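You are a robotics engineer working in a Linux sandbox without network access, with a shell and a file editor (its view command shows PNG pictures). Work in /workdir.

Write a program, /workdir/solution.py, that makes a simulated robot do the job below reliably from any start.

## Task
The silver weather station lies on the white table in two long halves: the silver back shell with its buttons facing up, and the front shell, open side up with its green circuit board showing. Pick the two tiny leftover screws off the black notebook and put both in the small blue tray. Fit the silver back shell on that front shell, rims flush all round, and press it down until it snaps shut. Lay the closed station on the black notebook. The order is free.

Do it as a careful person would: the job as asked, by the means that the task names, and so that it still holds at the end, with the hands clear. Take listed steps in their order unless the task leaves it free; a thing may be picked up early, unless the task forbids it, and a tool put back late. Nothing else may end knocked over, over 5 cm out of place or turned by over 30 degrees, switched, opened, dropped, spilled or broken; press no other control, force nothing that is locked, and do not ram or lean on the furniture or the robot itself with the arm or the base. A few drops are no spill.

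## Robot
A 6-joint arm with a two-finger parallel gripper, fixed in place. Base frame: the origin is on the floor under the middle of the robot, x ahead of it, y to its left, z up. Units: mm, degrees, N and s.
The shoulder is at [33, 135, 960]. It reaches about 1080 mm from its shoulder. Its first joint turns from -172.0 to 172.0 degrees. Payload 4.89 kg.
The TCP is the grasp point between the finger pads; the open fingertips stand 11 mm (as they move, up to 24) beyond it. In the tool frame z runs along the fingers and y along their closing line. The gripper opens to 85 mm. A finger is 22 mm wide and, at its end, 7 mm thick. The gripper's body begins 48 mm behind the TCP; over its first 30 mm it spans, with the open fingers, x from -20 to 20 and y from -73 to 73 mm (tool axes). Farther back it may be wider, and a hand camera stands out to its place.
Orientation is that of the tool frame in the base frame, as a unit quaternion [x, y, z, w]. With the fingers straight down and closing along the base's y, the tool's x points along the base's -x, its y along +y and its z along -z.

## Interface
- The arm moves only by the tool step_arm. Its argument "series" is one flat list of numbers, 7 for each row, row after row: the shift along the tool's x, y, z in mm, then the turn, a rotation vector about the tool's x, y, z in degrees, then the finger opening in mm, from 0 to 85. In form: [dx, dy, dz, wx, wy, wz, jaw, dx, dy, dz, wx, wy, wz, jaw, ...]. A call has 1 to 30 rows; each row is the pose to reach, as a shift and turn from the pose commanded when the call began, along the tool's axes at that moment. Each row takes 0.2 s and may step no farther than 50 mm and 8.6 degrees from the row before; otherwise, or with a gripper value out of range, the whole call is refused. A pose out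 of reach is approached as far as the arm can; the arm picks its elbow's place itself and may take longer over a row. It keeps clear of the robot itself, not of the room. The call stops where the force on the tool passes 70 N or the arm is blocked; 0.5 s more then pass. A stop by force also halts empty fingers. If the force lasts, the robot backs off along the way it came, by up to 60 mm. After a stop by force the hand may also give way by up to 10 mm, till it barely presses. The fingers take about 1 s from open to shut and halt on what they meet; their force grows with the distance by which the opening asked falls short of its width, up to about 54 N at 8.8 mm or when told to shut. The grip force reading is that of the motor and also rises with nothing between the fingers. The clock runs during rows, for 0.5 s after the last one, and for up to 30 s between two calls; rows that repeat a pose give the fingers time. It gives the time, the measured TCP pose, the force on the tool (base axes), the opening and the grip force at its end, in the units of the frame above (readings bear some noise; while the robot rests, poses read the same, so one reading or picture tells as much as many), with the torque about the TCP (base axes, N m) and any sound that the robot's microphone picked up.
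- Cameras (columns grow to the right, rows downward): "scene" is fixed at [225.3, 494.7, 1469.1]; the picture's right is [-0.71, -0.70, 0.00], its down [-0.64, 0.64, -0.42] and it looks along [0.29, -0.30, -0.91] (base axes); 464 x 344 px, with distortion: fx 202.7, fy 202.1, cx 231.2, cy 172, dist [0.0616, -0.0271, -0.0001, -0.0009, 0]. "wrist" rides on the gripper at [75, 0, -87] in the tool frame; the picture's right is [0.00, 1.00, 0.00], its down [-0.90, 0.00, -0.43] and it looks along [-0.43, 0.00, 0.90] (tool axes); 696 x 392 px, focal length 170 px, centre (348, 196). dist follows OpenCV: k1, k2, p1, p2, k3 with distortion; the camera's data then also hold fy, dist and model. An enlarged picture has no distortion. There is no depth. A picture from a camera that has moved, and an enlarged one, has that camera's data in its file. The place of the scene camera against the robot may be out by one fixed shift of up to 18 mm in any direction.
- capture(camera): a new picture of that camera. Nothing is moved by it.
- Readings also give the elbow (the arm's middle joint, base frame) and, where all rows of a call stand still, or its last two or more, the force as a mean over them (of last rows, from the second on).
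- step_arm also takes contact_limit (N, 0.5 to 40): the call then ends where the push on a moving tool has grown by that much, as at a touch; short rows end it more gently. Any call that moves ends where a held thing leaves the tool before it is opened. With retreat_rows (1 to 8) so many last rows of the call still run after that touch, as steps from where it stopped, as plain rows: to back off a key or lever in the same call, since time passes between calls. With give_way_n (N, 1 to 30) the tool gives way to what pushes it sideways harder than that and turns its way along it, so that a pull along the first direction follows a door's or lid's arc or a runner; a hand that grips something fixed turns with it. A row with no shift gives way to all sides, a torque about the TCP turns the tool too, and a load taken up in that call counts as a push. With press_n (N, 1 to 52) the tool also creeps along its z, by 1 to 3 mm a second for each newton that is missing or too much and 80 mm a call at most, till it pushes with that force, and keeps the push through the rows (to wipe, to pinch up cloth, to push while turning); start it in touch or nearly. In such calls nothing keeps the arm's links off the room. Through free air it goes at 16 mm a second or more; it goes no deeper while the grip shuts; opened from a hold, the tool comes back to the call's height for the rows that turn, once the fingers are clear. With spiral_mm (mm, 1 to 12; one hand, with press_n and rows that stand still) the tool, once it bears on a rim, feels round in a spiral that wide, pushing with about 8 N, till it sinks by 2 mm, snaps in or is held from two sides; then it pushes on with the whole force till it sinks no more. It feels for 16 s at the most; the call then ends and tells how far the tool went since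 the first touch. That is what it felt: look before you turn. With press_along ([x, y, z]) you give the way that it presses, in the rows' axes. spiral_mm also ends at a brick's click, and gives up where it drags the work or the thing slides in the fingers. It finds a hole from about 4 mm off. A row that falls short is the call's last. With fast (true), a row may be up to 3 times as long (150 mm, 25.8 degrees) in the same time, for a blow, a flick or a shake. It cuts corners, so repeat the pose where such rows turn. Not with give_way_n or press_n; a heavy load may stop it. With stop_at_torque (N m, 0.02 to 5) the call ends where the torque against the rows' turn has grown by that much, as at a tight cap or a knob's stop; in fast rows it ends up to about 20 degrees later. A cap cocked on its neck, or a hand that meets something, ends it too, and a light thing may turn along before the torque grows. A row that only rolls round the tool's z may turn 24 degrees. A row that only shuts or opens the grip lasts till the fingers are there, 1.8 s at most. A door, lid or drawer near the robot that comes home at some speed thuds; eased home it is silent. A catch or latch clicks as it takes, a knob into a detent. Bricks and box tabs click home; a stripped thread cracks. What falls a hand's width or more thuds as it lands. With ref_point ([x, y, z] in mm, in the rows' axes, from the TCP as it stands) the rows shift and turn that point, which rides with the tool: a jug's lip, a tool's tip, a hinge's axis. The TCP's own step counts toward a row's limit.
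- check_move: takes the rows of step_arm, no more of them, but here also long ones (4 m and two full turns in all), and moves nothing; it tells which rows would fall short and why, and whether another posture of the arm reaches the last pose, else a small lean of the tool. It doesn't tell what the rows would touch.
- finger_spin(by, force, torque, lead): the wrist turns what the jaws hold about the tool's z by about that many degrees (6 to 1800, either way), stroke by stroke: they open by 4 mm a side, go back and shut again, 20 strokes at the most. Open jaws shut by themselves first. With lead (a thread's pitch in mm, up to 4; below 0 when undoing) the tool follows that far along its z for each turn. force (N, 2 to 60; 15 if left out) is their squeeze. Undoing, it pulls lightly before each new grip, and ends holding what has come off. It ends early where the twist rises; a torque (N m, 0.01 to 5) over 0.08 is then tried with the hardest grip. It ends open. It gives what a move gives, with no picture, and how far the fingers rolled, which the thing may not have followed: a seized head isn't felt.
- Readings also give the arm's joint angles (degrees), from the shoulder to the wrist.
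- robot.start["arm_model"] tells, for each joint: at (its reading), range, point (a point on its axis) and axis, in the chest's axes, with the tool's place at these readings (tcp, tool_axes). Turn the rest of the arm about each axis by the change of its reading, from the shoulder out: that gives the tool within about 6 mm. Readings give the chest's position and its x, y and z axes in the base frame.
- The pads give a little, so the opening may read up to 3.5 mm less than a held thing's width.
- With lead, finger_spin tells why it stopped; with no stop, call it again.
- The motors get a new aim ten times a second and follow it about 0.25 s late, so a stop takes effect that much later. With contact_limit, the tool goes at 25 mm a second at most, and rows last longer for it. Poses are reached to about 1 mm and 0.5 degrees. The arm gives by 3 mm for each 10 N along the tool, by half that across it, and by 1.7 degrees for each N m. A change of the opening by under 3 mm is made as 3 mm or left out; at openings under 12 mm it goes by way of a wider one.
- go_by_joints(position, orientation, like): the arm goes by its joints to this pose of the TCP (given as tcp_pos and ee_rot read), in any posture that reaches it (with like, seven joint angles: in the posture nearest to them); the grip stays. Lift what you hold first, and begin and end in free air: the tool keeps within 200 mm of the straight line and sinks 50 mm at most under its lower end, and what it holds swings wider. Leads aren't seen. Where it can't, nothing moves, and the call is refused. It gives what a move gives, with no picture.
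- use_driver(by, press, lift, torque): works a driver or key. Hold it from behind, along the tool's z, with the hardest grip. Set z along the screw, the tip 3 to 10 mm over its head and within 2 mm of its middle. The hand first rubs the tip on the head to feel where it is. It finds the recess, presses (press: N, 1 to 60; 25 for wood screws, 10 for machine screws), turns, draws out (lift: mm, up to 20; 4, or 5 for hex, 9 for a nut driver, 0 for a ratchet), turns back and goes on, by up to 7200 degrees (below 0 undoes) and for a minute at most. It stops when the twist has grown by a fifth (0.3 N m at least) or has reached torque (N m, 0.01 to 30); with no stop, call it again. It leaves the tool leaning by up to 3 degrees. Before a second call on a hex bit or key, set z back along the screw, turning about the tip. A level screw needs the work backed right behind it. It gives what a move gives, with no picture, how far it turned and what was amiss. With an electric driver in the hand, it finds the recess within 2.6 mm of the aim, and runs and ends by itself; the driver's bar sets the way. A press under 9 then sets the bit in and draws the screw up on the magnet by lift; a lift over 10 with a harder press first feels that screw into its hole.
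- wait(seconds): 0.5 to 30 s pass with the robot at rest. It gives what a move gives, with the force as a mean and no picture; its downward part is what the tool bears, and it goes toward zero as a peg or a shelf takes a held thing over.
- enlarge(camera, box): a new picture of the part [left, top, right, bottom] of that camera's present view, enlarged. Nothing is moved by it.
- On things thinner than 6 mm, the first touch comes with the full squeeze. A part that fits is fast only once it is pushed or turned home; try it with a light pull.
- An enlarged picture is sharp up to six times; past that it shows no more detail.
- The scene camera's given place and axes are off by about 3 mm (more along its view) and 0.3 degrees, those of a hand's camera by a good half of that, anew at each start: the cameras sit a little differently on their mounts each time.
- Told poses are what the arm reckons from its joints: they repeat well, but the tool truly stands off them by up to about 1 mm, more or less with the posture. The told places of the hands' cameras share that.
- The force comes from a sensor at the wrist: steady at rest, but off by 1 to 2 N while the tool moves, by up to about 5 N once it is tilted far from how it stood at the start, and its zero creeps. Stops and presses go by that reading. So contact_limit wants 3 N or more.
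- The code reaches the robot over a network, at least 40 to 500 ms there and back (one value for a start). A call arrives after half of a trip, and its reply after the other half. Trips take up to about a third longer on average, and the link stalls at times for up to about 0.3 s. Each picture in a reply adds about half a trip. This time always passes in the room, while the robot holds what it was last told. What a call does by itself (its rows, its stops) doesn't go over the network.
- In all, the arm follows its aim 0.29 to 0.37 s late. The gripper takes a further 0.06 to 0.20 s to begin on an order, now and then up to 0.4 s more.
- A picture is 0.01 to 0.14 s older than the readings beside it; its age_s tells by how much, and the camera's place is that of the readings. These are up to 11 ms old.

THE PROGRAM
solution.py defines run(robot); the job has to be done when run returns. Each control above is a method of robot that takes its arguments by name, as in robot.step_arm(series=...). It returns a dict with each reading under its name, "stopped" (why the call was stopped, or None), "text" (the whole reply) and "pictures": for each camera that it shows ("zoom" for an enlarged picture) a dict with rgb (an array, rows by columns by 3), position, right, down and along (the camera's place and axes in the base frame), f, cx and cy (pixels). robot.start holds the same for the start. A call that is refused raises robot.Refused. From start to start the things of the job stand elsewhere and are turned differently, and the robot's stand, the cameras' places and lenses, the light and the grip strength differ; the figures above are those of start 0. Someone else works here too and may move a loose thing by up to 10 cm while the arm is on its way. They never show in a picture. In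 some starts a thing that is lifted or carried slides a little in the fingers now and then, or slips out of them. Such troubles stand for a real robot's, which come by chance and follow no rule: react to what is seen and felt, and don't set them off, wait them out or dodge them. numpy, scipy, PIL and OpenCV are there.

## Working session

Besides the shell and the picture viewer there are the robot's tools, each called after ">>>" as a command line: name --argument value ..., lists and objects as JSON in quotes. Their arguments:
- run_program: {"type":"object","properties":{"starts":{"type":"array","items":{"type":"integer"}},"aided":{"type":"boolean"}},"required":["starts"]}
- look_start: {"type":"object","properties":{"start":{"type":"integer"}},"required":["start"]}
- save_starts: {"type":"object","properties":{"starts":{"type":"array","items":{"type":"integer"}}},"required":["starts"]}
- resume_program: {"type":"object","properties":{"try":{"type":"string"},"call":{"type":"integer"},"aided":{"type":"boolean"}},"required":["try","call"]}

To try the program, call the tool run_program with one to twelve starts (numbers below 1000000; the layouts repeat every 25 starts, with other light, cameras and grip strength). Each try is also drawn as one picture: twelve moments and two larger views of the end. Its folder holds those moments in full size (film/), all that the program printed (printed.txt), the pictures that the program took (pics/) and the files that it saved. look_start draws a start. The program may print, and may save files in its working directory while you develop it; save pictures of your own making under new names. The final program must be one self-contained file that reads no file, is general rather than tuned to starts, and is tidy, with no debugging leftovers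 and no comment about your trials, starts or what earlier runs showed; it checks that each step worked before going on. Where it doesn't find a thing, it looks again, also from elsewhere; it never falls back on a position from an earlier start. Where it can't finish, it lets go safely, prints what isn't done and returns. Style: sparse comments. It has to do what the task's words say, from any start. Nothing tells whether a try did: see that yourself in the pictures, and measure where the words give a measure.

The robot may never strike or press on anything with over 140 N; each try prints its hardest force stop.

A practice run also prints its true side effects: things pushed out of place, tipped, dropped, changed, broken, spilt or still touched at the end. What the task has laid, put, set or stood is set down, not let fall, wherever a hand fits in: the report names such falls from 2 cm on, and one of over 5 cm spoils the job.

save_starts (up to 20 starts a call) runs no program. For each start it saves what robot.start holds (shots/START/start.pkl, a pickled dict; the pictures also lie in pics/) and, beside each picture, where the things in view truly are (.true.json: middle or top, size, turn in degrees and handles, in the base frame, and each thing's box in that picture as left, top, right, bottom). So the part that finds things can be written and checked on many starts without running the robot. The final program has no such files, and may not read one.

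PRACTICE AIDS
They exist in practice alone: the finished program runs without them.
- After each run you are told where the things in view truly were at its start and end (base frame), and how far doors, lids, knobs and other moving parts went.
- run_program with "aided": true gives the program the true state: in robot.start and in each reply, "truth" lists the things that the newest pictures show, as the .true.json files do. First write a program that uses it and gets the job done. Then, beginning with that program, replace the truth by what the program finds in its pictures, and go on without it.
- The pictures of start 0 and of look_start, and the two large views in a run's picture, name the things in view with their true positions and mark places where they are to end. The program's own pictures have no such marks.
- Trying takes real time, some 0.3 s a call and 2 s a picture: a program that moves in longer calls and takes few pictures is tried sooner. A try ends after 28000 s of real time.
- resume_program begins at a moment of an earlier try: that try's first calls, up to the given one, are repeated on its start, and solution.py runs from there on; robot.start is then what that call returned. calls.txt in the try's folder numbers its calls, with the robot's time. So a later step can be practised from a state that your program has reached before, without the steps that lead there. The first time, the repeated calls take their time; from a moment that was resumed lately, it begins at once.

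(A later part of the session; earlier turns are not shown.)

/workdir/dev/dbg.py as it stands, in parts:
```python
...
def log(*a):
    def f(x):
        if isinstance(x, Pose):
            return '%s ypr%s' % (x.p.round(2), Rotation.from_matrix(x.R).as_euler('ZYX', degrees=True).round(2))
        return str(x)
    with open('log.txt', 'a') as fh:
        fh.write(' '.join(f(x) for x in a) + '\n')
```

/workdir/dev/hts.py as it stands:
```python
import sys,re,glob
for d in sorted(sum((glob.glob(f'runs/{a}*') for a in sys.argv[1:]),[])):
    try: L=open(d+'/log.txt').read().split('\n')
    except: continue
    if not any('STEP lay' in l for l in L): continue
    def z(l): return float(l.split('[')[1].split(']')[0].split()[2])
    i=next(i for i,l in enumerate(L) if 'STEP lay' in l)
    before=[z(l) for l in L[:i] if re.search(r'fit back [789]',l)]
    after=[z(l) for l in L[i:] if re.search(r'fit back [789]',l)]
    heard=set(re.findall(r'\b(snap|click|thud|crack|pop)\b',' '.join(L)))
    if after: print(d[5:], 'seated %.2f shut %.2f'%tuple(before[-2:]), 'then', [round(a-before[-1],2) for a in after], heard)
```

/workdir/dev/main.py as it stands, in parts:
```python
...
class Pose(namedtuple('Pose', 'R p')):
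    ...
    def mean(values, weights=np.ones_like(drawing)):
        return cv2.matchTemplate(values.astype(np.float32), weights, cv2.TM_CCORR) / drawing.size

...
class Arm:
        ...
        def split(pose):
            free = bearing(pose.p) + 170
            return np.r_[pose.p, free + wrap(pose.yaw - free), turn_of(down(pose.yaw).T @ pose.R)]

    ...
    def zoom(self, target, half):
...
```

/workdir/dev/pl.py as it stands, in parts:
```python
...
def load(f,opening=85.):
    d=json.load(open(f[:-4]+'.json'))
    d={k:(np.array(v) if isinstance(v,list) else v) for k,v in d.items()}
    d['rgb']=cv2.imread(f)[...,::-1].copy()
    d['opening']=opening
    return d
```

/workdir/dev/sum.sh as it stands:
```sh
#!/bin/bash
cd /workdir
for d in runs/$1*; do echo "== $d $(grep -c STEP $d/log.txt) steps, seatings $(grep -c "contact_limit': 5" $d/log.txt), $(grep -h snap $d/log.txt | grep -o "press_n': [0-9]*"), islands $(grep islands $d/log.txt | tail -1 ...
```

>>> run_program --starts '[300,301,302,303,304,305,306,307,308,309,310,311]'

```text
start 300: the program ran to its end; ended at 227 s after 203 calls; force stops 0; side effects: none; picture: runs/044_start300/film.png
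truly, at the start (base frame, mm): screw tray middle [720.0, 652.0, 770.0], turned -144.0 degrees; silver weather station middle [566.0, 495.0, 767.0], turned -45.0 degrees; notebook middle [750.0, 283.0, 766.0], turned 45.0 degrees
truly, at the end (base frame, mm): screw tray middle [720.0, 651.0, 770.0], turned -145.0 degrees; silver weather station middle [752.0, 281.0, 780.0], turned -45.0 degrees; notebook middle [751.0, 282.0, 766.0], turned 45.0 degrees; silver station back shell middle [752.0, 281.0, 794.0], turned -45.0 degrees; silver station unit button middle [788.0, 254.0, 802.0], slid to -0.0 (shut 0.0, open 1.0); silver station hour button middle [779.0, 245.0, 802.0], slid to -0.0 (shut 0.0, open 1.0); silver station channel button middle [796.0, 262.0, 802.0], slid to -0.0 (shut 0.0, open 1.0); silver station alarm button middle [771.0, 237.0, 802.0], slid to -0.0 (shut 0.0, open 1.0); silver station battery cover middle [701.0, 332.0, 804.0], turned -45.0 degrees; stand cord middle [865.0, 501.0, 765.0]; charger second slot spring middle [965.0, 474.0, 783.0], slid to -0.0 (shut 0.0, open 2.0); charger start button middle [1031.0, 416.0, 788.0], slid to -0.0 (shut 0.0, open 1.0); charger first slot spring middle [983.0, 494.0, 783.0], slid to -0.0 (shut 0.0, open 2.0); battery charger middle [1015.0, 449.0, 773.0], turned -41.0 degrees; stand adapter plug middle [1190.0, 196.0, 890.0], turned -135.0 degrees
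truly, parts that move: silver station alarm button slides from 0 (shut) to 1 (open) mm: -0 at the start, -0 to -0 on the way, -0 at the end; silver station hour button slides from 0 (shut) to 1 (open) mm: -0 at the start, -0 to -0 on the way, -0 at the end; silver station unit button slides from 0 (shut) to 1 (open) mm: -0 at the start, -0 to -0 on the way, -0 at the end; silver station channel button slides from 0 (shut) to 1 (open) mm: -0 at the start, -0 to -0 on the way, -0 at the end; silver station talk button slides from 0 (shut) to 1 (open) mm: -0 at the start, -0 to -0 on the way, -0 at the end; charger second slot spring slides from 0 (shut) to 2 (open) mm: -0 at the start, -0 to -0 on the way, -0 at the end; charger first slot spring slides from 0 (shut) to 2 (open) mm: -0 at the start, -0 to -0 on the way, -0 at the end; charger start button slides from 0 (shut) to 1 (open) mm: -0 at the start, -0 to -0 on the way, -0 at the end

start 301: the program ran to its end; ended at 255 s after 190 calls; force stops 0; side effects: none; picture: runs/044_start301/film.png
truly, at the start (base frame, mm): screw tray middle [540.0, 643.0, 768.0], turned 38.0 degrees; silver weather station middle [495.0, 495.0, 767.0], turned -45.0 degrees; notebook middle [679.0, 283.0, 766.0], turned 45.0 degrees; silver station back shell middle [283.0, 707.0, 770.0], turned -45.0 degrees; silver station battery cover middle [232.0, 758.0, 779.0], turned -45.0 degrees
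truly, at the end (base frame, mm): screw tray middle [540.0, 643.0, 768.0], turned 38.0 degrees; silver weather station middle [676.0, 282.0, 780.0], turned -45.0 degrees; notebook middle [679.0, 283.0, 766.0], turned 45.0 degrees; silver station back shell middle [676.0, 282.0, 794.0], turned -45.0 degrees; silver station unit button middle [713.0, 254.0, 802.0], slid to -0.0 (shut 0.0, open 1.0); silver station hour button middle [704.0, 246.0, 802.0], slid to -0.0 (shut 0.0, open 1.0); silver station channel button middle [721.0, 263.0, 802.0], slid to -0.0 (shut 0.0, open 1.0); silver station alarm button middle [696.0, 237.0, 802.0], slid to -0.0 (shut 0.0, open 1.0); silver station battery cover middle [626.0, 332.0, 804.0], turned -45.0 degrees; stand cord middle [794.0, 501.0, 765.0]; charger second slot spring middle [895.0, 474.0, 783.0], slid to -0.0 (shut 0.0, open 2.0); charger start button middle [960.0, 416.0, 788.0], slid to -0.0 (shut 0.0, open 1.0); charger first slot spring middle [912.0, 494.0, 783.0], slid to -0.0 (shut 0.0, open 2.0); battery charger middle [944.0, 449.0, 773.0], turned -41.0 degrees
truly, parts that move: silver station alarm button slides from 0 (shut) to 1 (open) mm: -0 at the start, -0 to -0 on the way, -0 at the end; silver station hour button slides from 0 (shut) to 1 (open) mm: -0 at the start, -0 to -0 on the way, -0 at the end; silver station talk button slides from 0 (shut) to 1 (open) mm: -0 at the start, -0 to -0 on the way, -0 at the end; tester button slides from 0 (shut) to 1 (open) mm: -0 at the start, -0 to -0 on the way, -0 at the end; battery tester slot spring slides from 0 (shut) to 2 (open) mm: -0 at the start, -0 to -0 on the way, -0 at the end; silver station unit button slides from 0 (shut) to 1 (open) mm: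 -0 at the start, -0 to -0 on the way, -0 at the end; silver station channel button slides from 0 (shut) to 1 (open) mm: -0 at the start, -0 to -0 on the way, -0 at the end; sensor send button slides from 0 (shut) to 1 (open) mm: -0 at the start, -0 to -0 on the way, -0 at the end

start 302: the program ran to its end; ended at 281 s after 198 calls; force stops 0; side effects: none; picture: runs/044_start302/film.png
truly, at the start (base frame, mm): screw tray middle [828.0, 404.0, 769.0], turned 48.0 degrees; silver weather station middle [530.0, 530.0, 767.0], turned -45.0 degrees; notebook middle [714.0, 318.0, 766.0], turned 45.0 degrees
truly, at the end (base frame, mm): screw tray middle [827.0, 403.0, 769.0], turned 48.0 degrees; silver weather station middle [717.0, 318.0, 780.0], turned -44.0 degrees; notebook middle [716.0, 318.0, 766.0], turned 46.0 degrees; silver station back shell middle [717.0, 318.0, 794.0], turned -44.0 degrees; silver station hour button middle [745.0, 283.0, 802.0], slid to -0.0 (shut 0.0, open 1.0); silver station unit button middle [753.0, 291.0, 802.0], slid to -0.0 (shut 0.0, open 1.0); silver station alarm button middle [736.0, 274.0, 802.0], slid to -0.0 (shut 0.0, open 1.0); silver station channel button middle [761.0, 300.0, 802.0], slid to -0.0 (shut 0.0, open 1.0); silver station battery cover middle [665.0, 368.0, 804.0], turned -44.0 degrees; stand cord middle [830.0, 536.0, 765.0]; charger second slot spring middle [930.0, 509.0, 783.0], slid to -0.0 (shut 0.0, open 2.0); charger start button middle [996.0, 451.0, 788.0], slid to -0.0 (shut 0.0, open 1.0); charger first slot spring middle [948.0, 530.0, 783.0], slid to -0.0 (shut 0.0, open 2.0); battery charger middle [979.0, 484.0, 773.0], turned -41.0 degrees;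 stand adapter plug middle [1155.0, 231.0, 890.0], turned -135.0 degrees; sponge middle [1096.0, 537.0, 776.0]
truly, parts that move: silver station alarm button slides from 0 (shut) to 1 (open) mm: -0 at the start, -0 to -0 on the way, -0 at the end; silver station hour button slides from 0 (shut) to 1 (open) mm: -0 at the start, -0 to -0 on the way, -0 at the end; silver station unit button slides from 0 (shut) to 1 (open) mm: -0 at the start, -0 to -0 on the way, -0 at the end; silver station channel button slides from 0 (shut) to 1 (open) mm: -0 at the start, -0 to -0 on the way, -0 at the end; silver station talk button slides from 0 (shut) to 1 (open) mm: -0 at the start, -0 to -0 on the way, -0 at the end; charger start button slides from 0 (shut) to 1 (open) mm: -0 at the start, -0 to -0 on the way, -0 at the end; clamp lamp button slides from 0 (shut) to 2 (open) mm: -0 at the start, -0 to -0 on the way, -0 at the end; charger second slot spring slides from 0 (shut) to 2 (open) mm: -0 at the start, -0 to -0 on the way, -0 at the end

start 303: the program ran to its end; ended at 262 s after 199 calls; force stops 0; side effects: none; picture: runs/044_start303/film.png
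truly, at the start (base frame, mm): screw tray middle [569.0, 701.0, 768.0], turned -22.0 degrees; silver weather station middle [530.0, 530.0, 767.0], turned -45.0 degrees; notebook middle [714.0, 318.0, 766.0], turned 45.0 degrees
truly, at the end (base frame, mm): screw tray middle [571.0, 701.0, 768.0], turned -22.0 degrees; silver weather station middle [718.0, 318.0, 780.0], turned -44.0 degrees; notebook middle [717.0, 318.0, 766.0], turned 46.0 degrees; silver station back shell middle [718.0, 318.0, 794.0], turned -44.0 degrees; silver station unit button middle [755.0, 291.0, 802.0], slid to -0.0 (shut 0.0, open 1.0); silver station hour button middle [747.0, 282.0, 802.0], slid to -0.0 (shut 0.0, open 1.0); silver station channel button middle [763.0, 299.0, 802.0], slid to -0.0 (shut 0.0, open 1.0); silver station alarm button middle [738.0, 273.0, 802.0], slid to -0.0 (shut 0.0, open 1.0); silver station battery cover middle [667.0, 367.0, 804.0], turned -44.0 degrees; stand cord middle [829.0, 536.0, 765.0]; charger second slot spring middle [930.0, 509.0, 783.0], slid to -0.0 (shut 0.0, open 2.0); charger start button middle [996.0, 451.0, 788.0], slid to -0.0 (shut 0.0, open 1.0); charger first slot spring middle [948.0, 530.0, 783.0], slid to -0.0 (shut 0.0, open 2.0); battery charger middle [979.0, 484.0, 773.0], turned -41.0 degrees; stand adapter plug middle [1155.0, 231.0, 890.0], turned -135.0 degrees; sponge middle [1096.0, 537.0, 776.0]
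truly, parts that move: silver station alarm button slides from 0 (shut) to 1 (open) mm: -0 at the start, -0 to -0 on the way, -0 at the end; silver station hour button slides from 0 (shut) to 1 (open) mm: -0 at the start, -0 to -0 on the way, -0 at the end; silver station unit button slides from 0 (shut) to 1 (open) mm: -0 at the start, -0 to -0 on the way, -0 at the end; silver station channel button slides from 0 (shut) to 1 (open) mm: -0 at the start, -0 to -0 on the way, -0 at the end; silver station talk button slides from 0 (shut) to 1 (open) mm: -0 at the start, -0 to -0 on the way, -0 at the end; tester button slides from 0 (shut) to 1 (open) mm: -0 at the start, -0 to -0 on the way, -0 at the end; sensor channel switch slides from 0 (shut) to 16 (open) mm: 0 at the start, 0 to 0 on the way, 0 at the end; charger second slot spring slides from 0 (shut) to 2 (open) mm: -0 at the start, -0 to -0 on the way, -0 at the end

start 304: the program ran to its end; ended at 277 s after 198 calls; force stops 0; side effects: none; picture: runs/044_start304/film.png
truly, at the start (base frame, mm): screw tray middle [618.0, 677.0, 768.0], turned -54.0 degrees; silver weather station middle [601.0, 531.0, 767.0], turned -45.0 degrees; notebook middle [785.0, 319.0, 766.0], turned 45.0 degrees; silver station alarm button middle [408.0, 698.0, 778.0], slid to -0.0 (shut 0.0, open 1.0); silver station hour button middle [416.0, 707.0, 778.0], slid to -0.0 (shut 0.0, open 1.0)
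truly, at the end (base frame, mm): screw tray middle [619.0, 677.0, 768.0], turned -54.0 degrees; silver weather station middle [786.0, 320.0, 780.0], turned -45.0 degrees; notebook middle [785.0, 318.0, 766.0], turned 45.0 degrees; silver station back shell middle [786.0, 320.0, 794.0], turned -45.0 degrees; silver station unit button middle [823.0, 292.0, 802.0], slid to -0.0 (shut 0.0, open 1.0); silver station hour button middle [814.0, 284.0, 802.0], slid to -0.0 (shut 0.0, open 1.0); silver station channel button middle [831.0, 301.0, 802.0], slid to -0.0 (shut 0.0, open 1.0); silver station alarm button middle [806.0, 275.0, 802.0], slid to -0.0 (shut 0.0, open 1.0); silver station battery cover middle [736.0, 370.0, 804.0], turned -45.0 degrees; stand cord middle [900.0, 536.0, 765.0]; charger second slot spring middle [1000.0, 510.0, 783.0], slid to -0.0 (shut 0.0, open 2.0); charger start button middle [1066.0, 452.0, 788.0], slid to -0.0 (shut 0.0, open 1.0); charger first slot spring middle [1018.0, 530.0, 783.0], slid to -0.0 (shut 0.0, open 2.0); battery charger middle [1050.0, 485.0, 773.0], turned -41.0 degrees; stand adapter plug middle [1225.0, 232.0, 890.0], turned -135.0 degrees; sponge middle [1167.0, 538.0, 776.0]
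truly, parts that move: silver station alarm button slides from 0 (shut) to 1 (open) mm: -0 at the start, -0 to -0 on the way, -0 at the end; silver station hour button slides from 0 (shut) to 1 (open) mm: -0 at the start, -0 to -0 on the way, -0 at the end; silver station unit button slides from 0 (shut) to 1 (open) mm: -0 at the start, -0 to -0 on the way, -0 at the end; silver station talk button slides from 0 (shut) to 1 (open) mm: -0 at the start, -0 to -0 on the way, -0 at the end; tester button slides from 0 (shut) to 1 (open) mm: -0 at the start, -0 to -0 on the way, -0 at the end; silver station channel button slides from 0 (shut) to 1 (open) mm: -0 at the start, -0 to -0 on the way, -0 at the end; sensor channel switch slides from 0 (shut) to 16 (open) mm: 0 at the start, 0 to 0 on the way, 0 at the end; charger second slot spring slides from 0 (shut) to 2 (open) mm: -0 at the start, -0 to -0 on the way, -0 at the end

start 305: the program ran to its end; ended at 338 s after 208 calls; force stops 0; side effects: none; picture: runs/044_start305/film.png
truly, at the start (base frame, mm): screw tray middle [601.0, 756.0, 768.0], turned -10.0 degrees; silver weather station middle [565.0, 566.0, 767.0], turned -45.0 degrees; notebook middle [749.0, 354.0, 766.0], turned 45.0 degrees
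truly, at the end (base frame, mm): screw tray middle [601.0, 756.0, 768.0], turned -10.0 degrees; silver weather station middle [753.0, 353.0, 780.0], turned -44.0 degrees; notebook middle [756.0, 353.0, 766.0], turned 46.0 degrees; silver station back shell middle [753.0, 353.0, 794.0], turned -44.0 degrees; silver station unit button middle [789.0, 326.0, 802.0], slid to -0.0 (shut 0.0, open 1.0); silver station hour button middle [781.0, 318.0, 802.0], slid to -0.0 (shut 0.0, open 1.0); silver station channel button middle [797.0, 335.0, 802.0], slid to -0.0 (shut 0.0, open 1.0); silver station alarm button middle [772.0, 309.0, 802.0], slid to -0.0 (shut 0.0, open 1.0); silver station battery cover middle [702.0, 403.0, 804.0], turned -44.0 degrees; stand cord middle [865.0, 572.0, 765.0]; charger second slot spring middle [965.0, 545.0, 783.0], slid to -0.0 (shut 0.0, open 2.0); charger start button middle [1031.0, 487.0, 788.0], slid to -0.0 (shut 0.0, open 1.0); charger first slot spring middle [983.0, 566.0, 783.0], slid to -0.0 (shut 0.0, open 2.0); battery charger middle [1014.0, 520.0, 773.0], turned -41.0 degrees; stand adapter plug middle [1190.0, 267.0, 890.0], turned -135.0 degrees; sponge middle [1131.0, 573.0, 776.0]
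truly, parts that move: silver station alarm button slides from 0 (shut) to 1 (open) mm: -0 at the start, -0 to -0 on the way, -0 at the end; silver station hour button slides from 0 (shut) to 1 (open) mm: -0 at the start, -0 to -0 on the way, -0 at the end; silver station talk button slides from 0 (shut) to 1 (open) mm: -0 at the start, -0 to -0 on the way, -0 at the end; tester button slides from 0 (shut) to 1 (open) mm: -0 at the start, -0 to -0 on the way, -0 at the end; silver station unit button slides from 0 (shut) to 1 (open) mm: -0 at the start, -0 to -0 on the way, -0 at the end; silver station channel button slides from 0 (shut) to 1 (open) mm: -0 at the start, -0 to -0 on the way, -0 at the end; charger second slot spring slides from 0 (shut) to 2 (open) mm: -0 at the start, -0 to -0 on the way, -0 at the end; charger first slot spring slides from 0 (shut) to 2 (open) mm: -0 at the start, -0 to -0 on the way, -0 at the end

start 306: the program ran to its end; ended at 256 s after 201 calls; force stops 0; side effects: none; picture: runs/044_start306/film.png
truly, at the start (base frame, mm): screw tray middle [555.0, 777.0, 768.0], turned 56.0 degrees; silver weather station middle [565.0, 566.0, 767.0], turned -45.0 degrees; notebook middle [749.0, 354.0, 766.0], turned 45.0 degrees
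truly, at the end (base frame, mm): screw tray middle [555.0, 777.0, 768.0], turned 56.0 degrees; silver weather station middle [752.0, 351.0, 780.0], turned -45.0 degrees; notebook middle [750.0, 354.0, 766.0], turned 45.0 degrees; silver station back shell middle [752.0, 351.0, 794.0], turned -45.0 degrees; silver station hour button middle [780.0, 315.0, 802.0], slid to -0.0 (shut 0.0, open 1.0); silver station unit button middle [788.0, 324.0, 802.0], slid to -0.0 (shut 0.0, open 1.0); silver station alarm button middle [771.0, 307.0, 802.0], slid to -0.0 (shut 0.0, open 1.0); silver station channel button middle [797.0, 332.0, 802.0], slid to -0.0 (shut 0.0, open 1.0); silver station battery cover middle [701.0, 401.0, 804.0], turned -45.0 degrees; stand cord middle [865.0, 572.0, 765.0]; charger second slot spring middle [965.0, 545.0, 783.0], slid to -0.0 (shut 0.0, open 2.0); charger start button middle [1031.0, 487.0, 788.0], slid to -0.0 (shut 0.0, open 1.0); charger first slot spring middle [983.0, 566.0, 783.0], slid to -0.0 (shut 0.0, open 2.0); battery charger middle [1014.0, 520.0, 773.0], turned -41.0 degrees
truly, parts that move: silver station alarm button slides from 0 (shut) to 1 (open) mm: -0 at the start, -0 to -0 on the way, -0 at the end; silver station talk button slides from 0 (shut) to 1 (open) mm: -0 at the start, -0 to -0 on the way, -0 at the end; tester button slides from 0 (shut) to 1 (open) mm: -0 at the start, -0 to -0 on the way, -0 at the end; silver station hour button slides from 0 (shut) to 1 (open) mm: -0 at the start, -0 to -0 on the way, -0 at the end; silver station unit button slides from 0 (shut) to 1 (open) mm: -0 at the start, -0 to -0 on the way, -0 at the end; silver station channel button slides from 0 (shut) to 1 (open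) mm: -0 at the start, -0 to -0 on the way, -0 at the end; battery tester slot spring slides from 0 (shut) to 2 (open) mm: -0 at the start, -0 to -0 on the way, -0 at the end; charger first slot spring slides from 0 (shut) to 2 (open) mm: -0 at the start, -0 to -0 on the way, -0 at the end

start 307: the program ran to its end; ended at 252 s after 194 calls; force stops 0; side effects: none; picture: runs/044_start307/film.png
truly, at the start (base frame, mm): screw tray middle [709.0, 570.0, 768.0], turned -118.0 degrees; silver weather station middle [530.0, 530.0, 767.0], turned -45.0 degrees; notebook middle [714.0, 318.0, 766.0], turned 45.0 degrees
truly, at the end (base frame, mm): screw tray middle [709.0, 570.0, 768.0], turned -118.0 degrees; silver weather station middle [715.0, 315.0, 780.0], turned -45.0 degrees; notebook middle [715.0, 318.0, 766.0], turned 45.0 degrees; silver station back shell middle [715.0, 315.0, 794.0], turned -45.0 degrees; silver station unit button middle [751.0, 288.0, 802.0], slid to -0.0 (shut 0.0, open 1.0); silver station hour button middle [743.0, 279.0, 802.0], slid to -0.0 (shut 0.0, open 1.0); silver station channel button middle [760.0, 296.0, 802.0], slid to -0.0 (shut 0.0, open 1.0); silver station alarm button middle [734.0, 271.0, 802.0], slid to -0.0 (shut 0.0, open 1.0); silver station battery cover middle [664.0, 365.0, 804.0], turned -45.0 degrees; stand cord middle [829.0, 536.0, 765.0]; charger second slot spring middle [930.0, 509.0, 783.0], slid to -0.0 (shut 0.0, open 2.0); charger start button middle [996.0, 451.0, 788.0], slid to -0.0 (shut 0.0, open 1.0); charger first slot spring middle [948.0, 530.0, 783.0], slid to -0.0 (shut 0.0, open 2.0); battery charger middle [979.0, 484.0, 773.0], turned -41.0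 degrees
truly, parts that move: silver station alarm button slides from 0 (shut) to 1 (open) mm: -0 at the start, -0 to -0 on the way, -0 at the end; silver station hour button slides from 0 (shut) to 1 (open) mm: -0 at the start, -0 to -0 on the way, -0 at the end; silver station talk button slides from 0 (shut) to 1 (open) mm: -0 at the start, -0 to -0 on the way, -0 at the end; tester button slides from 0 (shut) to 1 (open) mm: -0 at the start, -0 to -0 on the way, -0 at the end; silver station unit button slides from 0 (shut) to 1 (open) mm: -0 at the start, -0 to -0 on the way, -0 at the end; silver station channel button slides from 0 (shut) to 1 (open) mm: -0 at the start, -0 to -0 on the way, -0 at the end; battery tester slot spring slides from 0 (shut) to 2 (open) mm: -0 at the start, -0 to -0 on the way, -0 at the end; charger start button slides from 0 (shut) to 1 (open) mm: -0 at the start, -0 to -0 on the way, -0 at the end

start 308: the program ran to its end; ended at 385 s after 222 calls; force stops 0; side effects: none; picture: runs/044_start308/film.png
truly, at the start (base frame, mm): screw tray middle [813.0, 581.0, 768.0], turned 27.0 degrees; silver weather station middle [495.0, 495.0, 767.0], turned -45.0 degrees; notebook middle [679.0, 283.0, 766.0], turned 45.0 degrees
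truly, at the end (base frame, mm): case screw middle [806.0, 578.0, 766.0], turned -76.0 degrees; screw tray middle [813.0, 581.0, 768.0], turned 27.0 degrees; silver weather station middle [690.0, 280.0, 780.0], turned -45.0 degrees; notebook middle [689.0, 281.0, 766.0], turned 45.0 degrees; silver station back shell middle [690.0, 280.0, 794.0], turned -45.0 degrees; silver station unit button middle [727.0, 253.0, 802.0], slid to -0.0 (shut 0.0, open 1.0); silver station hour button middle [718.0, 244.0, 802.0], slid to -0.0 (shut 0.0, open 1.0); silver station channel button middle [735.0, 261.0, 802.0], slid to -0.0 (shut 0.0, open 1.0); silver station alarm button middle [710.0, 236.0, 802.0], slid to -0.0 (shut 0.0, open 1.0); silver station battery cover middle [640.0, 330.0, 804.0], turned -45.0 degrees; stand cord middle [794.0, 501.0, 765.0]; charger second slot spring middle [895.0, 474.0, 783.0], slid to -0.0 (shut 0.0, open 2.0); charger start button middle [960.0, 416.0, 788.0], slid to -0.0 (shut 0.0, open 1.0); charger first slot spring middle [912.0, 494.0, 783.0], slid to -0.0 (shut 0.0, open 2.0); battery charger middle [944.0, 449.0, 773.0], turned -41.0 degrees; stand adapter plug middle [1119.0, 196.0, 890.0], turned -135.0 degrees
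truly, parts that move: silver station alarm button slides from 0 (shut) to 1 (open) mm: -0 at the start, -0 to -0 on the way, -0 at the end; silver station hour button slides from 0 (shut) to 1 (open) mm: -0 at the start, -0 to -0 on the way, -0 at the end; silver station unit button slides from 0 (shut) to 1 (open) mm: -0 at the start, -0 to -0 on the way, -0 at the end; silver station channel button slides from 0 (shut) to 1 (open) mm: -0 at the start, -0 to -0 on the way, -0 at the end; silver station talk button slides from 0 (shut) to 1 (open) mm: -0 at the start, -0 to -0 on the way, -0 at the end; clamp lamp button slides from 0 (shut) to 2 (open) mm: -0 at the start, -0 to -0 on the way, -0 at the end; charger start button slides from 0 (shut) to 1 (open) mm: -0 at the start, -0 to -0 on the way, -0 at the end; grey station talk button slides from 0 (shut) to 1 (open) mm: -0 at the start, -0 to -0 on the way, -0 at the end

start 309: the program ran to its end; ended at 258 s after 221 calls; force stops 0; side effects: none; picture: runs/044_start309/film.png
truly, at the start (base frame, mm): screw tray middle [827.0, 656.0, 770.0], turned -70.0 degrees; silver weather station middle [565.0, 566.0, 767.0], turned -45.0 degrees; notebook middle [749.0, 354.0, 766.0], turned 45.0 degrees
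truly, at the end (base frame, mm): case screw middle [842.0, 659.0, 767.0], turned -43.0 degrees; screw tray middle [830.0, 659.0, 769.0], turned -70.0 degrees; notebook middle [749.0, 354.0, 766.0], turned 45.0 degrees; silver station back shell middle [752.0, 352.0, 794.0], turned -46.0 degrees; silver station hour button middle [779.0, 316.0, 802.0], slid to -0.0 (shut 0.0, open 1.0); silver station unit button middle [788.0, 324.0, 802.0], slid to -0.0 (shut 0.0, open 1.0); silver station alarm button middle [770.0, 308.0, 802.0], slid to -0.0 (shut 0.0, open 1.0); silver station channel button middle [796.0, 333.0, 802.0], slid to -0.0 (shut 0.0, open 1.0); silver station battery cover middle [702.0, 403.0, 804.0], turned -46.0 degrees; stand cord middle [864.0, 571.0, 765.0]; charger second slot spring middle [965.0, 545.0, 783.0], slid to -0.0 (shut 0.0, open 2.0); charger start button middle [1031.0, 487.0, 788.0], slid to -0.0 (shut 0.0, open 1.0); charger first slot spring middle [983.0, 566.0, 783.0], slid to -0.0 (shut 0.0, open 2.0); battery charger middle [1014.0, 520.0, 773.0], turned -41.0 degrees; stand adapter plug middle [1190.0, 267.0, 890.0], turned -135.0 degrees
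truly, parts that move: silver station talk button slides from 0 (shut) to 1 (open) mm: -0 at the start, -0 to -0 on the way, -0 at the end; silver station alarm button slides from 0 (shut) to 1 (open) mm: -0 at the start, -0 to -0 on the way, -0 at the end; silver station hour button slides from 0 (shut) to 1 (open) mm: -0 at the start, -0 to -0 on the way, -0 at the end; tester button slides from 0 (shut) to 1 (open) mm: -0 at the start, -0 to -0 on the way, -0 at the end; silver station unit button slides from 0 (shut) to 1 (open) mm: -0 at the start, -0 to -0 on the way, -0 at the end; silver station channel button slides from 0 (shut) to 1 (open) mm: -0 at the start, -0 to -0 on the way, -0 at the end; battery tester slot spring slides from 0 (shut) to 2 (open) mm: -0 at the start, -0 to -0 on the way, -0 at the end; charger start button slides from 0 (shut) to 1 (open) mm: -0 at the start, -0 to -0 on the way, -0 at the end

start 310: the program ran to its end; ended at 266 s after 200 calls; force stops 0; side effects: none; picture: runs/044_start310/film.png
truly, at the start (base frame, mm): screw tray middle [624.0, 719.0, 770.0], turned 91.0 degrees; silver weather station middle [530.0, 530.0, 767.0], turned -45.0 degrees; notebook middle [714.0, 318.0, 766.0], turned 45.0 degrees
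truly, at the end (base frame, mm): screw tray middle [623.0, 719.0, 769.0], turned 92.0 degrees; silver weather station middle [718.0, 318.0, 780.0], turned -45.0 degrees; notebook middle [718.0, 317.0, 766.0], turned 45.0 degrees; silver station back shell middle [718.0, 318.0, 794.0], turned -45.0 degrees; silver station unit button middle [754.0, 291.0, 802.0], slid to -0.0 (shut 0.0, open 1.0); silver station hour button middle [746.0, 282.0, 802.0], slid to -0.0 (shut 0.0, open 1.0); silver station channel button middle [763.0, 299.0, 802.0], slid to -0.0 (shut 0.0, open 1.0); silver station alarm button middle [737.0, 273.0, 802.0], slid to -0.0 (shut 0.0, open 1.0); silver station battery cover middle [667.0, 368.0, 804.0], turned -45.0 degrees; stand cord middle [830.0, 536.0, 765.0]; charger second slot spring middle [930.0, 509.0, 783.0], slid to -0.0 (shut 0.0, open 2.0); charger start button middle [996.0, 451.0, 788.0], slid to -0.0 (shut 0.0, open 1.0); charger first slot spring middle [948.0, 530.0, 783.0], slid to -0.0 (shut 0.0, open 2.0); battery charger middle [979.0, 484.0, 773.0], turned -41.0 degrees; sponge middle [1096.0, 537.0, 776.0]; battery charger cord middle [1154.0, 360.0, 779.0]
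truly, parts that move: silver station alarm button slides from 0 (shut) to 1 (open) mm: -0 at the start, -0 to -0 on the way, -0 at the end; silver station talk button slides from 0 (shut) to 1 (open) mm: -0 at the start, -0 to -0 on the way, -0 at the end; tester button slides from 0 (shut) to 1 (open) mm: -0 at the start, -0 to -0 on the way, -0 at the end; silver station hour button slides from 0 (shut) to 1 (open) mm: -0 at the start, -0 to -0 on the way, -0 at the end; silver station unit button slides from 0 (shut) to 1 (open) mm: -0 at the start, -0 to -0 on the way, -0 at the end; silver station channel button slides from 0 (shut) to 1 (open) mm: -0 at the start, -0 to -0 on the way, -0 at the end; charger second slot spring slides from 0 (shut) to 2 (open) mm: -0 at the start, -0 to -0 on the way, -0 at the end; charger first slot spring slides from 0 (shut) to 2 (open) mm: -0 at the start, -0 to -0 on the way, -0 at the end

start 311: the program ran to its end; ended at 230 s after 201 calls; force stops 0; side effects: none; picture: runs/044_start311/film.png
truly, at the start (base frame, mm): screw tray middle [542.0, 757.0, 768.0], turned -40.0 degrees; silver weather station middle [566.0, 566.0, 767.0], turned -45.0 degrees; notebook middle [750.0, 354.0, 766.0], turned 45.0 degrees
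truly, at the end (base frame, mm): screw tray middle [542.0, 757.0, 768.0], turned -40.0 degrees; silver weather station middle [751.0, 358.0, 780.0], turned -45.0 degrees; notebook middle [749.0, 354.0, 766.0], turned 45.0 degrees; silver station back shell middle [751.0, 358.0, 794.0], turned -45.0 degrees; silver station unit button middle [787.0, 331.0, 802.0], slid to -0.0 (shut 0.0, open 1.0); silver station hour button middle [778.0, 322.0, 802.0], slid to -0.0 (shut 0.0, open 1.0); silver station channel button middle [795.0, 339.0, 802.0], slid to -0.0 (shut 0.0, open 1.0); silver station alarm button middle [770.0, 314.0, 802.0], slid to -0.0 (shut 0.0, open 1.0); silver station battery cover middle [700.0, 408.0, 804.0], turned -45.0 degrees; stand cord middle [865.0, 571.0, 765.0]; charger second slot spring middle [965.0, 545.0, 783.0], slid to -0.0 (shut 0.0, open 2.0); charger start button middle [1031.0, 487.0, 788.0], slid to -0.0 (shut 0.0, open 1.0); charger first slot spring middle [983.0, 565.0, 783.0], slid to -0.0 (shut 0.0, open 2.0); battery charger middle [1015.0, 520.0, 773.0], turned -41.0 degrees; stand adapter plug middle [1190.0, 267.0, 890.0], turned -135.0 degrees; sponge middle [1131.0, 573.0, 776.0]
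truly, parts that move: silver station alarm button slides from 0 (shut) to 1 (open) mm: -0 at the start, -0 to -0 on the way, -0 at the end; silver station hour button slides from 0 (shut) to 1 (open) mm: -0 at the start, -0 to -0 on the way, -0 at the end; silver station talk button slides from 0 (shut) to 1 (open) mm: -0 at the start, -0 to -0 on the way, -0 at the end; tester button slides from 0 (shut) to 1 (open) mm: -0 at the start, -0 to -0 on the way, -0 at the end; silver station unit button slides from 0 (shut) to 1 (open) mm: -0 at the start, -0 to -0 on the way, -0 at the end; silver station channel button slides from 0 (shut) to 1 (open) mm: -0 at the start, -0 to -0 on the way, -0 at the end; charger first slot spring slides from 0 (shut) to 2 (open) mm: -0 at the start, -0 to -0 on the way, -0 at the end; charger start button slides from 0 (shut) to 1 (open) mm: -0 at the start, -0 to -0 on the way, -0 at the end
```

```bash
cd /workdir && dev/sum.sh 044
```

```text
== runs/044_start300 3 steps, seatings 2, press_n': 45, islands  [(11, -9, -4), (11, 16, 8)]
== runs/044_start301 3 steps, seatings 2, press_n': 30, islands  [(13, -15, 3), (14, 12, 7)]
== runs/044_start302 3 steps, seatings 2, press_n': 38, islands  [(20, 14, 0), (18, -11, 1)]
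== runs/044_start303 3 steps, seatings 2, press_n': 45, islands  [(14, -12, 1), (5, 17, 7)]
== runs/044_start304 3 steps, seatings 2, press_n': 38, islands  [(15, 13, -1), (14, -11, -1)]
== runs/044_start305 3 steps, seatings 2, press_n': 30, islands  [(13, -14, -7), (12, 11, -4)]
== runs/044_start306 3 steps, seatings 2, press_n': 38, islands  [(13, -4, -2), (14, 18, 1)]
== runs/044_start307 3 steps, seatings 2, press_n': 45, islands  [(16, 10, 0), (13, -13, 3)]
== runs/044_start308 3 steps, seatings 2, press_n': 45, islands  [(16, -9, 1), (15, 15, 7)]
     > 247.8 [634.3, 281.2, 803.3] [0.0, -0.2, -0.7] 0.0 35.3 {} stopped in row 5: the held thing left the tool; the commanded pos
MISS
== runs/044_start309 3 steps, seatings 2, press_n': 45, islands  [(12, -5, -11), (13, 19, -10)]
     > 171.8 [702.7, 353.5, 803.3] [-0.3, 0.0, -0.7] 0.0 0.1 {} stopped in row 4: the held thing left the tool; the commanded pose
MISS
== runs/044_start310 3 steps, seatings 2, press_n': 38, islands  [(15, 21, 0), (14, 0, 3)]
== runs/044_start311 3 steps, seatings 2, press_n': 38, islands  [(13, -10, -2), (16, 15, 2)]
```

```bash
cd /workdir && cat > dev/trays.py <<'E'
"""Montage of the last enlargement of each run that shows the tray."""
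import sys,glob,cv2,numpy as np
I=[]
for d in sorted(sum((glob.glob(f'runs/{p}*') for p in sys.argv[1:]),[])):
    fs=sorted(glob.glob(d+'/pics/*zoom.png'),key=lambda f:-int(f.split('/')[-1].split('_')[0]))
    for f in fs:
        im=cv2.imread(f); c=np.log(im.astype(float)+20); b=(c[...,0]-c[...,2]); m=b-np.median(b[:, :40])>0.4
        if m.mean()>0.08 and not (m[:3].any() or m[:,:3].any() or m[:,-3:].any()):
            y,x=np.nonzero(m); cx,cy=int(np.median(x)),int(np.median(y)); h=int(np.sqrt(m.sum())*0.85)
            im=cv2.resize(cv2.getRectSubPix(im,(2*h,int(1.5*h)),(cx,cy)),(400,300),interpolation=cv2.INTER_AREA)
            cv2.putText(im,d[5:]+' '+f.split('/')[-1][:3],(5,18),0,0.55,(0,0,255),2); I.append(im); break
    else: print('none',d)
while len(I)%4: I.append(I[0]*0)
cv2.imwrite('pics/a.png',np.vstack([np.hstack(I[i:i+4]) for i in range(0,len(I),4)]))
E
python3 dev/trays.py 044; python3 dev/hts.py 044
```

```text
none runs/044_start300
none runs/044_start301
none runs/044_start302
none runs/044_start305
none runs/044_start307
none runs/044_start308
none runs/044_start310
044_start300 seated 794.19 shut 792.79 then [0.23, 13.27] {'snap'}
044_start301 seated 794.85 shut 793.52 then [0.12, 13.12] {'snap'}
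044_start302 seated 793.19 shut 791.89 then [-0.12, 12.63] {'snap'}
044_start303 seated 793.32 shut 792.42 then [-0.17, 12.85] {'snap'}
044_start304 seated 789.57 shut 788.32 then [-0.04, 13.02] {'snap'}
044_start305 seated 791.36 shut 790.43 then [-0.24, 12.83] {'snap'}
044_start306 seated 790.66 shut 789.48 then [0.15, 12.96] {'snap'}
044_start307 seated 793.87 shut 792.78 then [-0.02, 12.93] {'snap'}
044_start308 seated 793.00 shut 791.88 then [-0.26, 12.62] {'snap'}
044_start309 seated 792.68 shut 791.26 then [-0.03, 13.09] {'snap'}
044_start310 seated 790.86 shut 789.64 then [0.02, 12.99] {'snap'}
044_start311 seated 793.25 shut 792.14 then [0.17, 12.96] {'snap'}
```

View /workdir/pics/a.png

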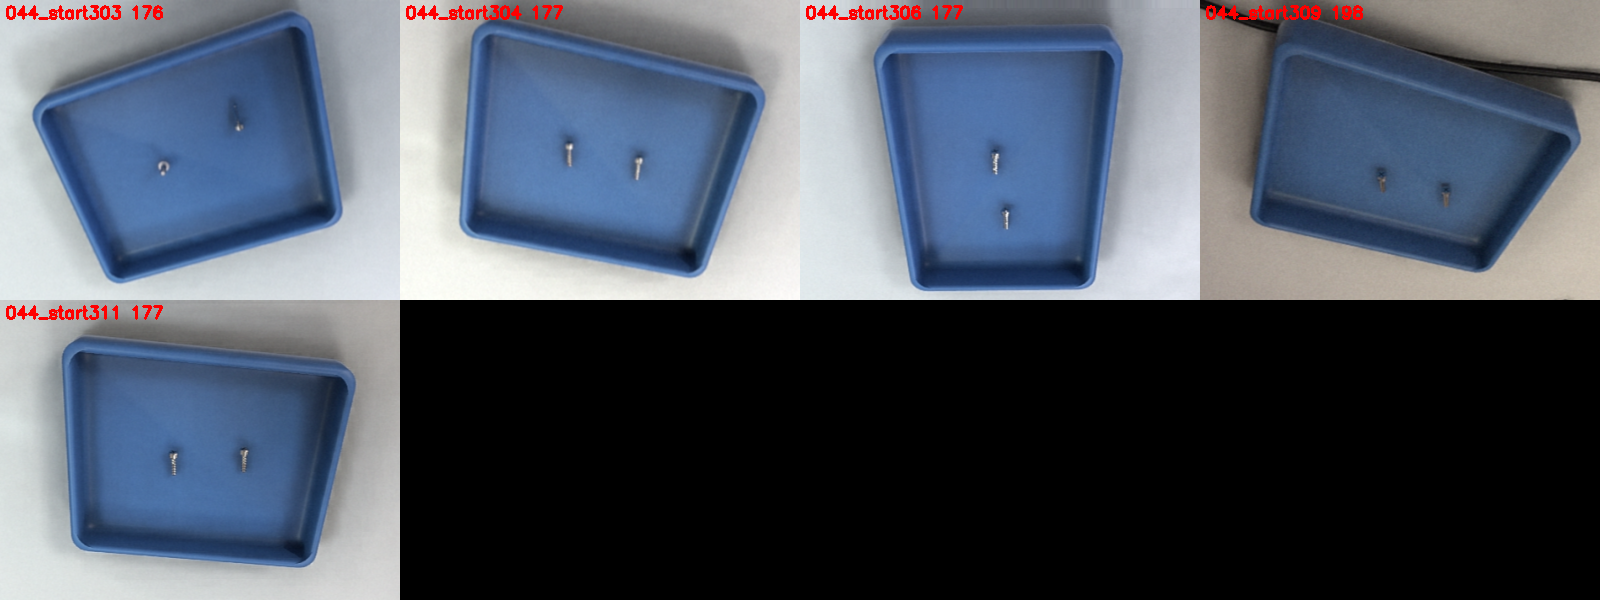

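```bash
cd /workdir && cat > dev/trays.py <<'E'
"""Montage of the last enlargement of each run that shows the tray."""
import sys,glob,cv2,json,numpy as np
I=[]
for d in sorted(sum((glob.glob(f'runs/{p}*') for p in sys.argv[1:]),[])):
    fs=sorted(glob.glob(d+'/pics/*zoom.png'),key=lambda f:-int(f.split('/')[-1].split('_')[0]))
    for f in fs:
        if abs(json.load(open(f[:-4]+'.json'))['f']/660-1)>0.07: continue
        im=cv2.imread(f); c=np.log(im.astype(float)+20); m=(c[...,0]-c[...,2])>0.45
        if m.mean()>0.1:
            im=cv2.resize(im[:,108:588],(400,327),interpolation=cv2.INTER_AREA)
            cv2.putText(im,d[5:]+' '+f.split('/')[-1][:3],(5,18),0,0.55,(0,0,255),2); I.append(im); break
    else: print('none',d)
while len(I)%4: I.append(I[0]*0)
cv2.imwrite('pics/a.png',np.vstack([np.hstack(I[i:i+4]) for i in range(0,len(I),4)]))
E
python3 dev/trays.py 044
```

```text
(no output)
```

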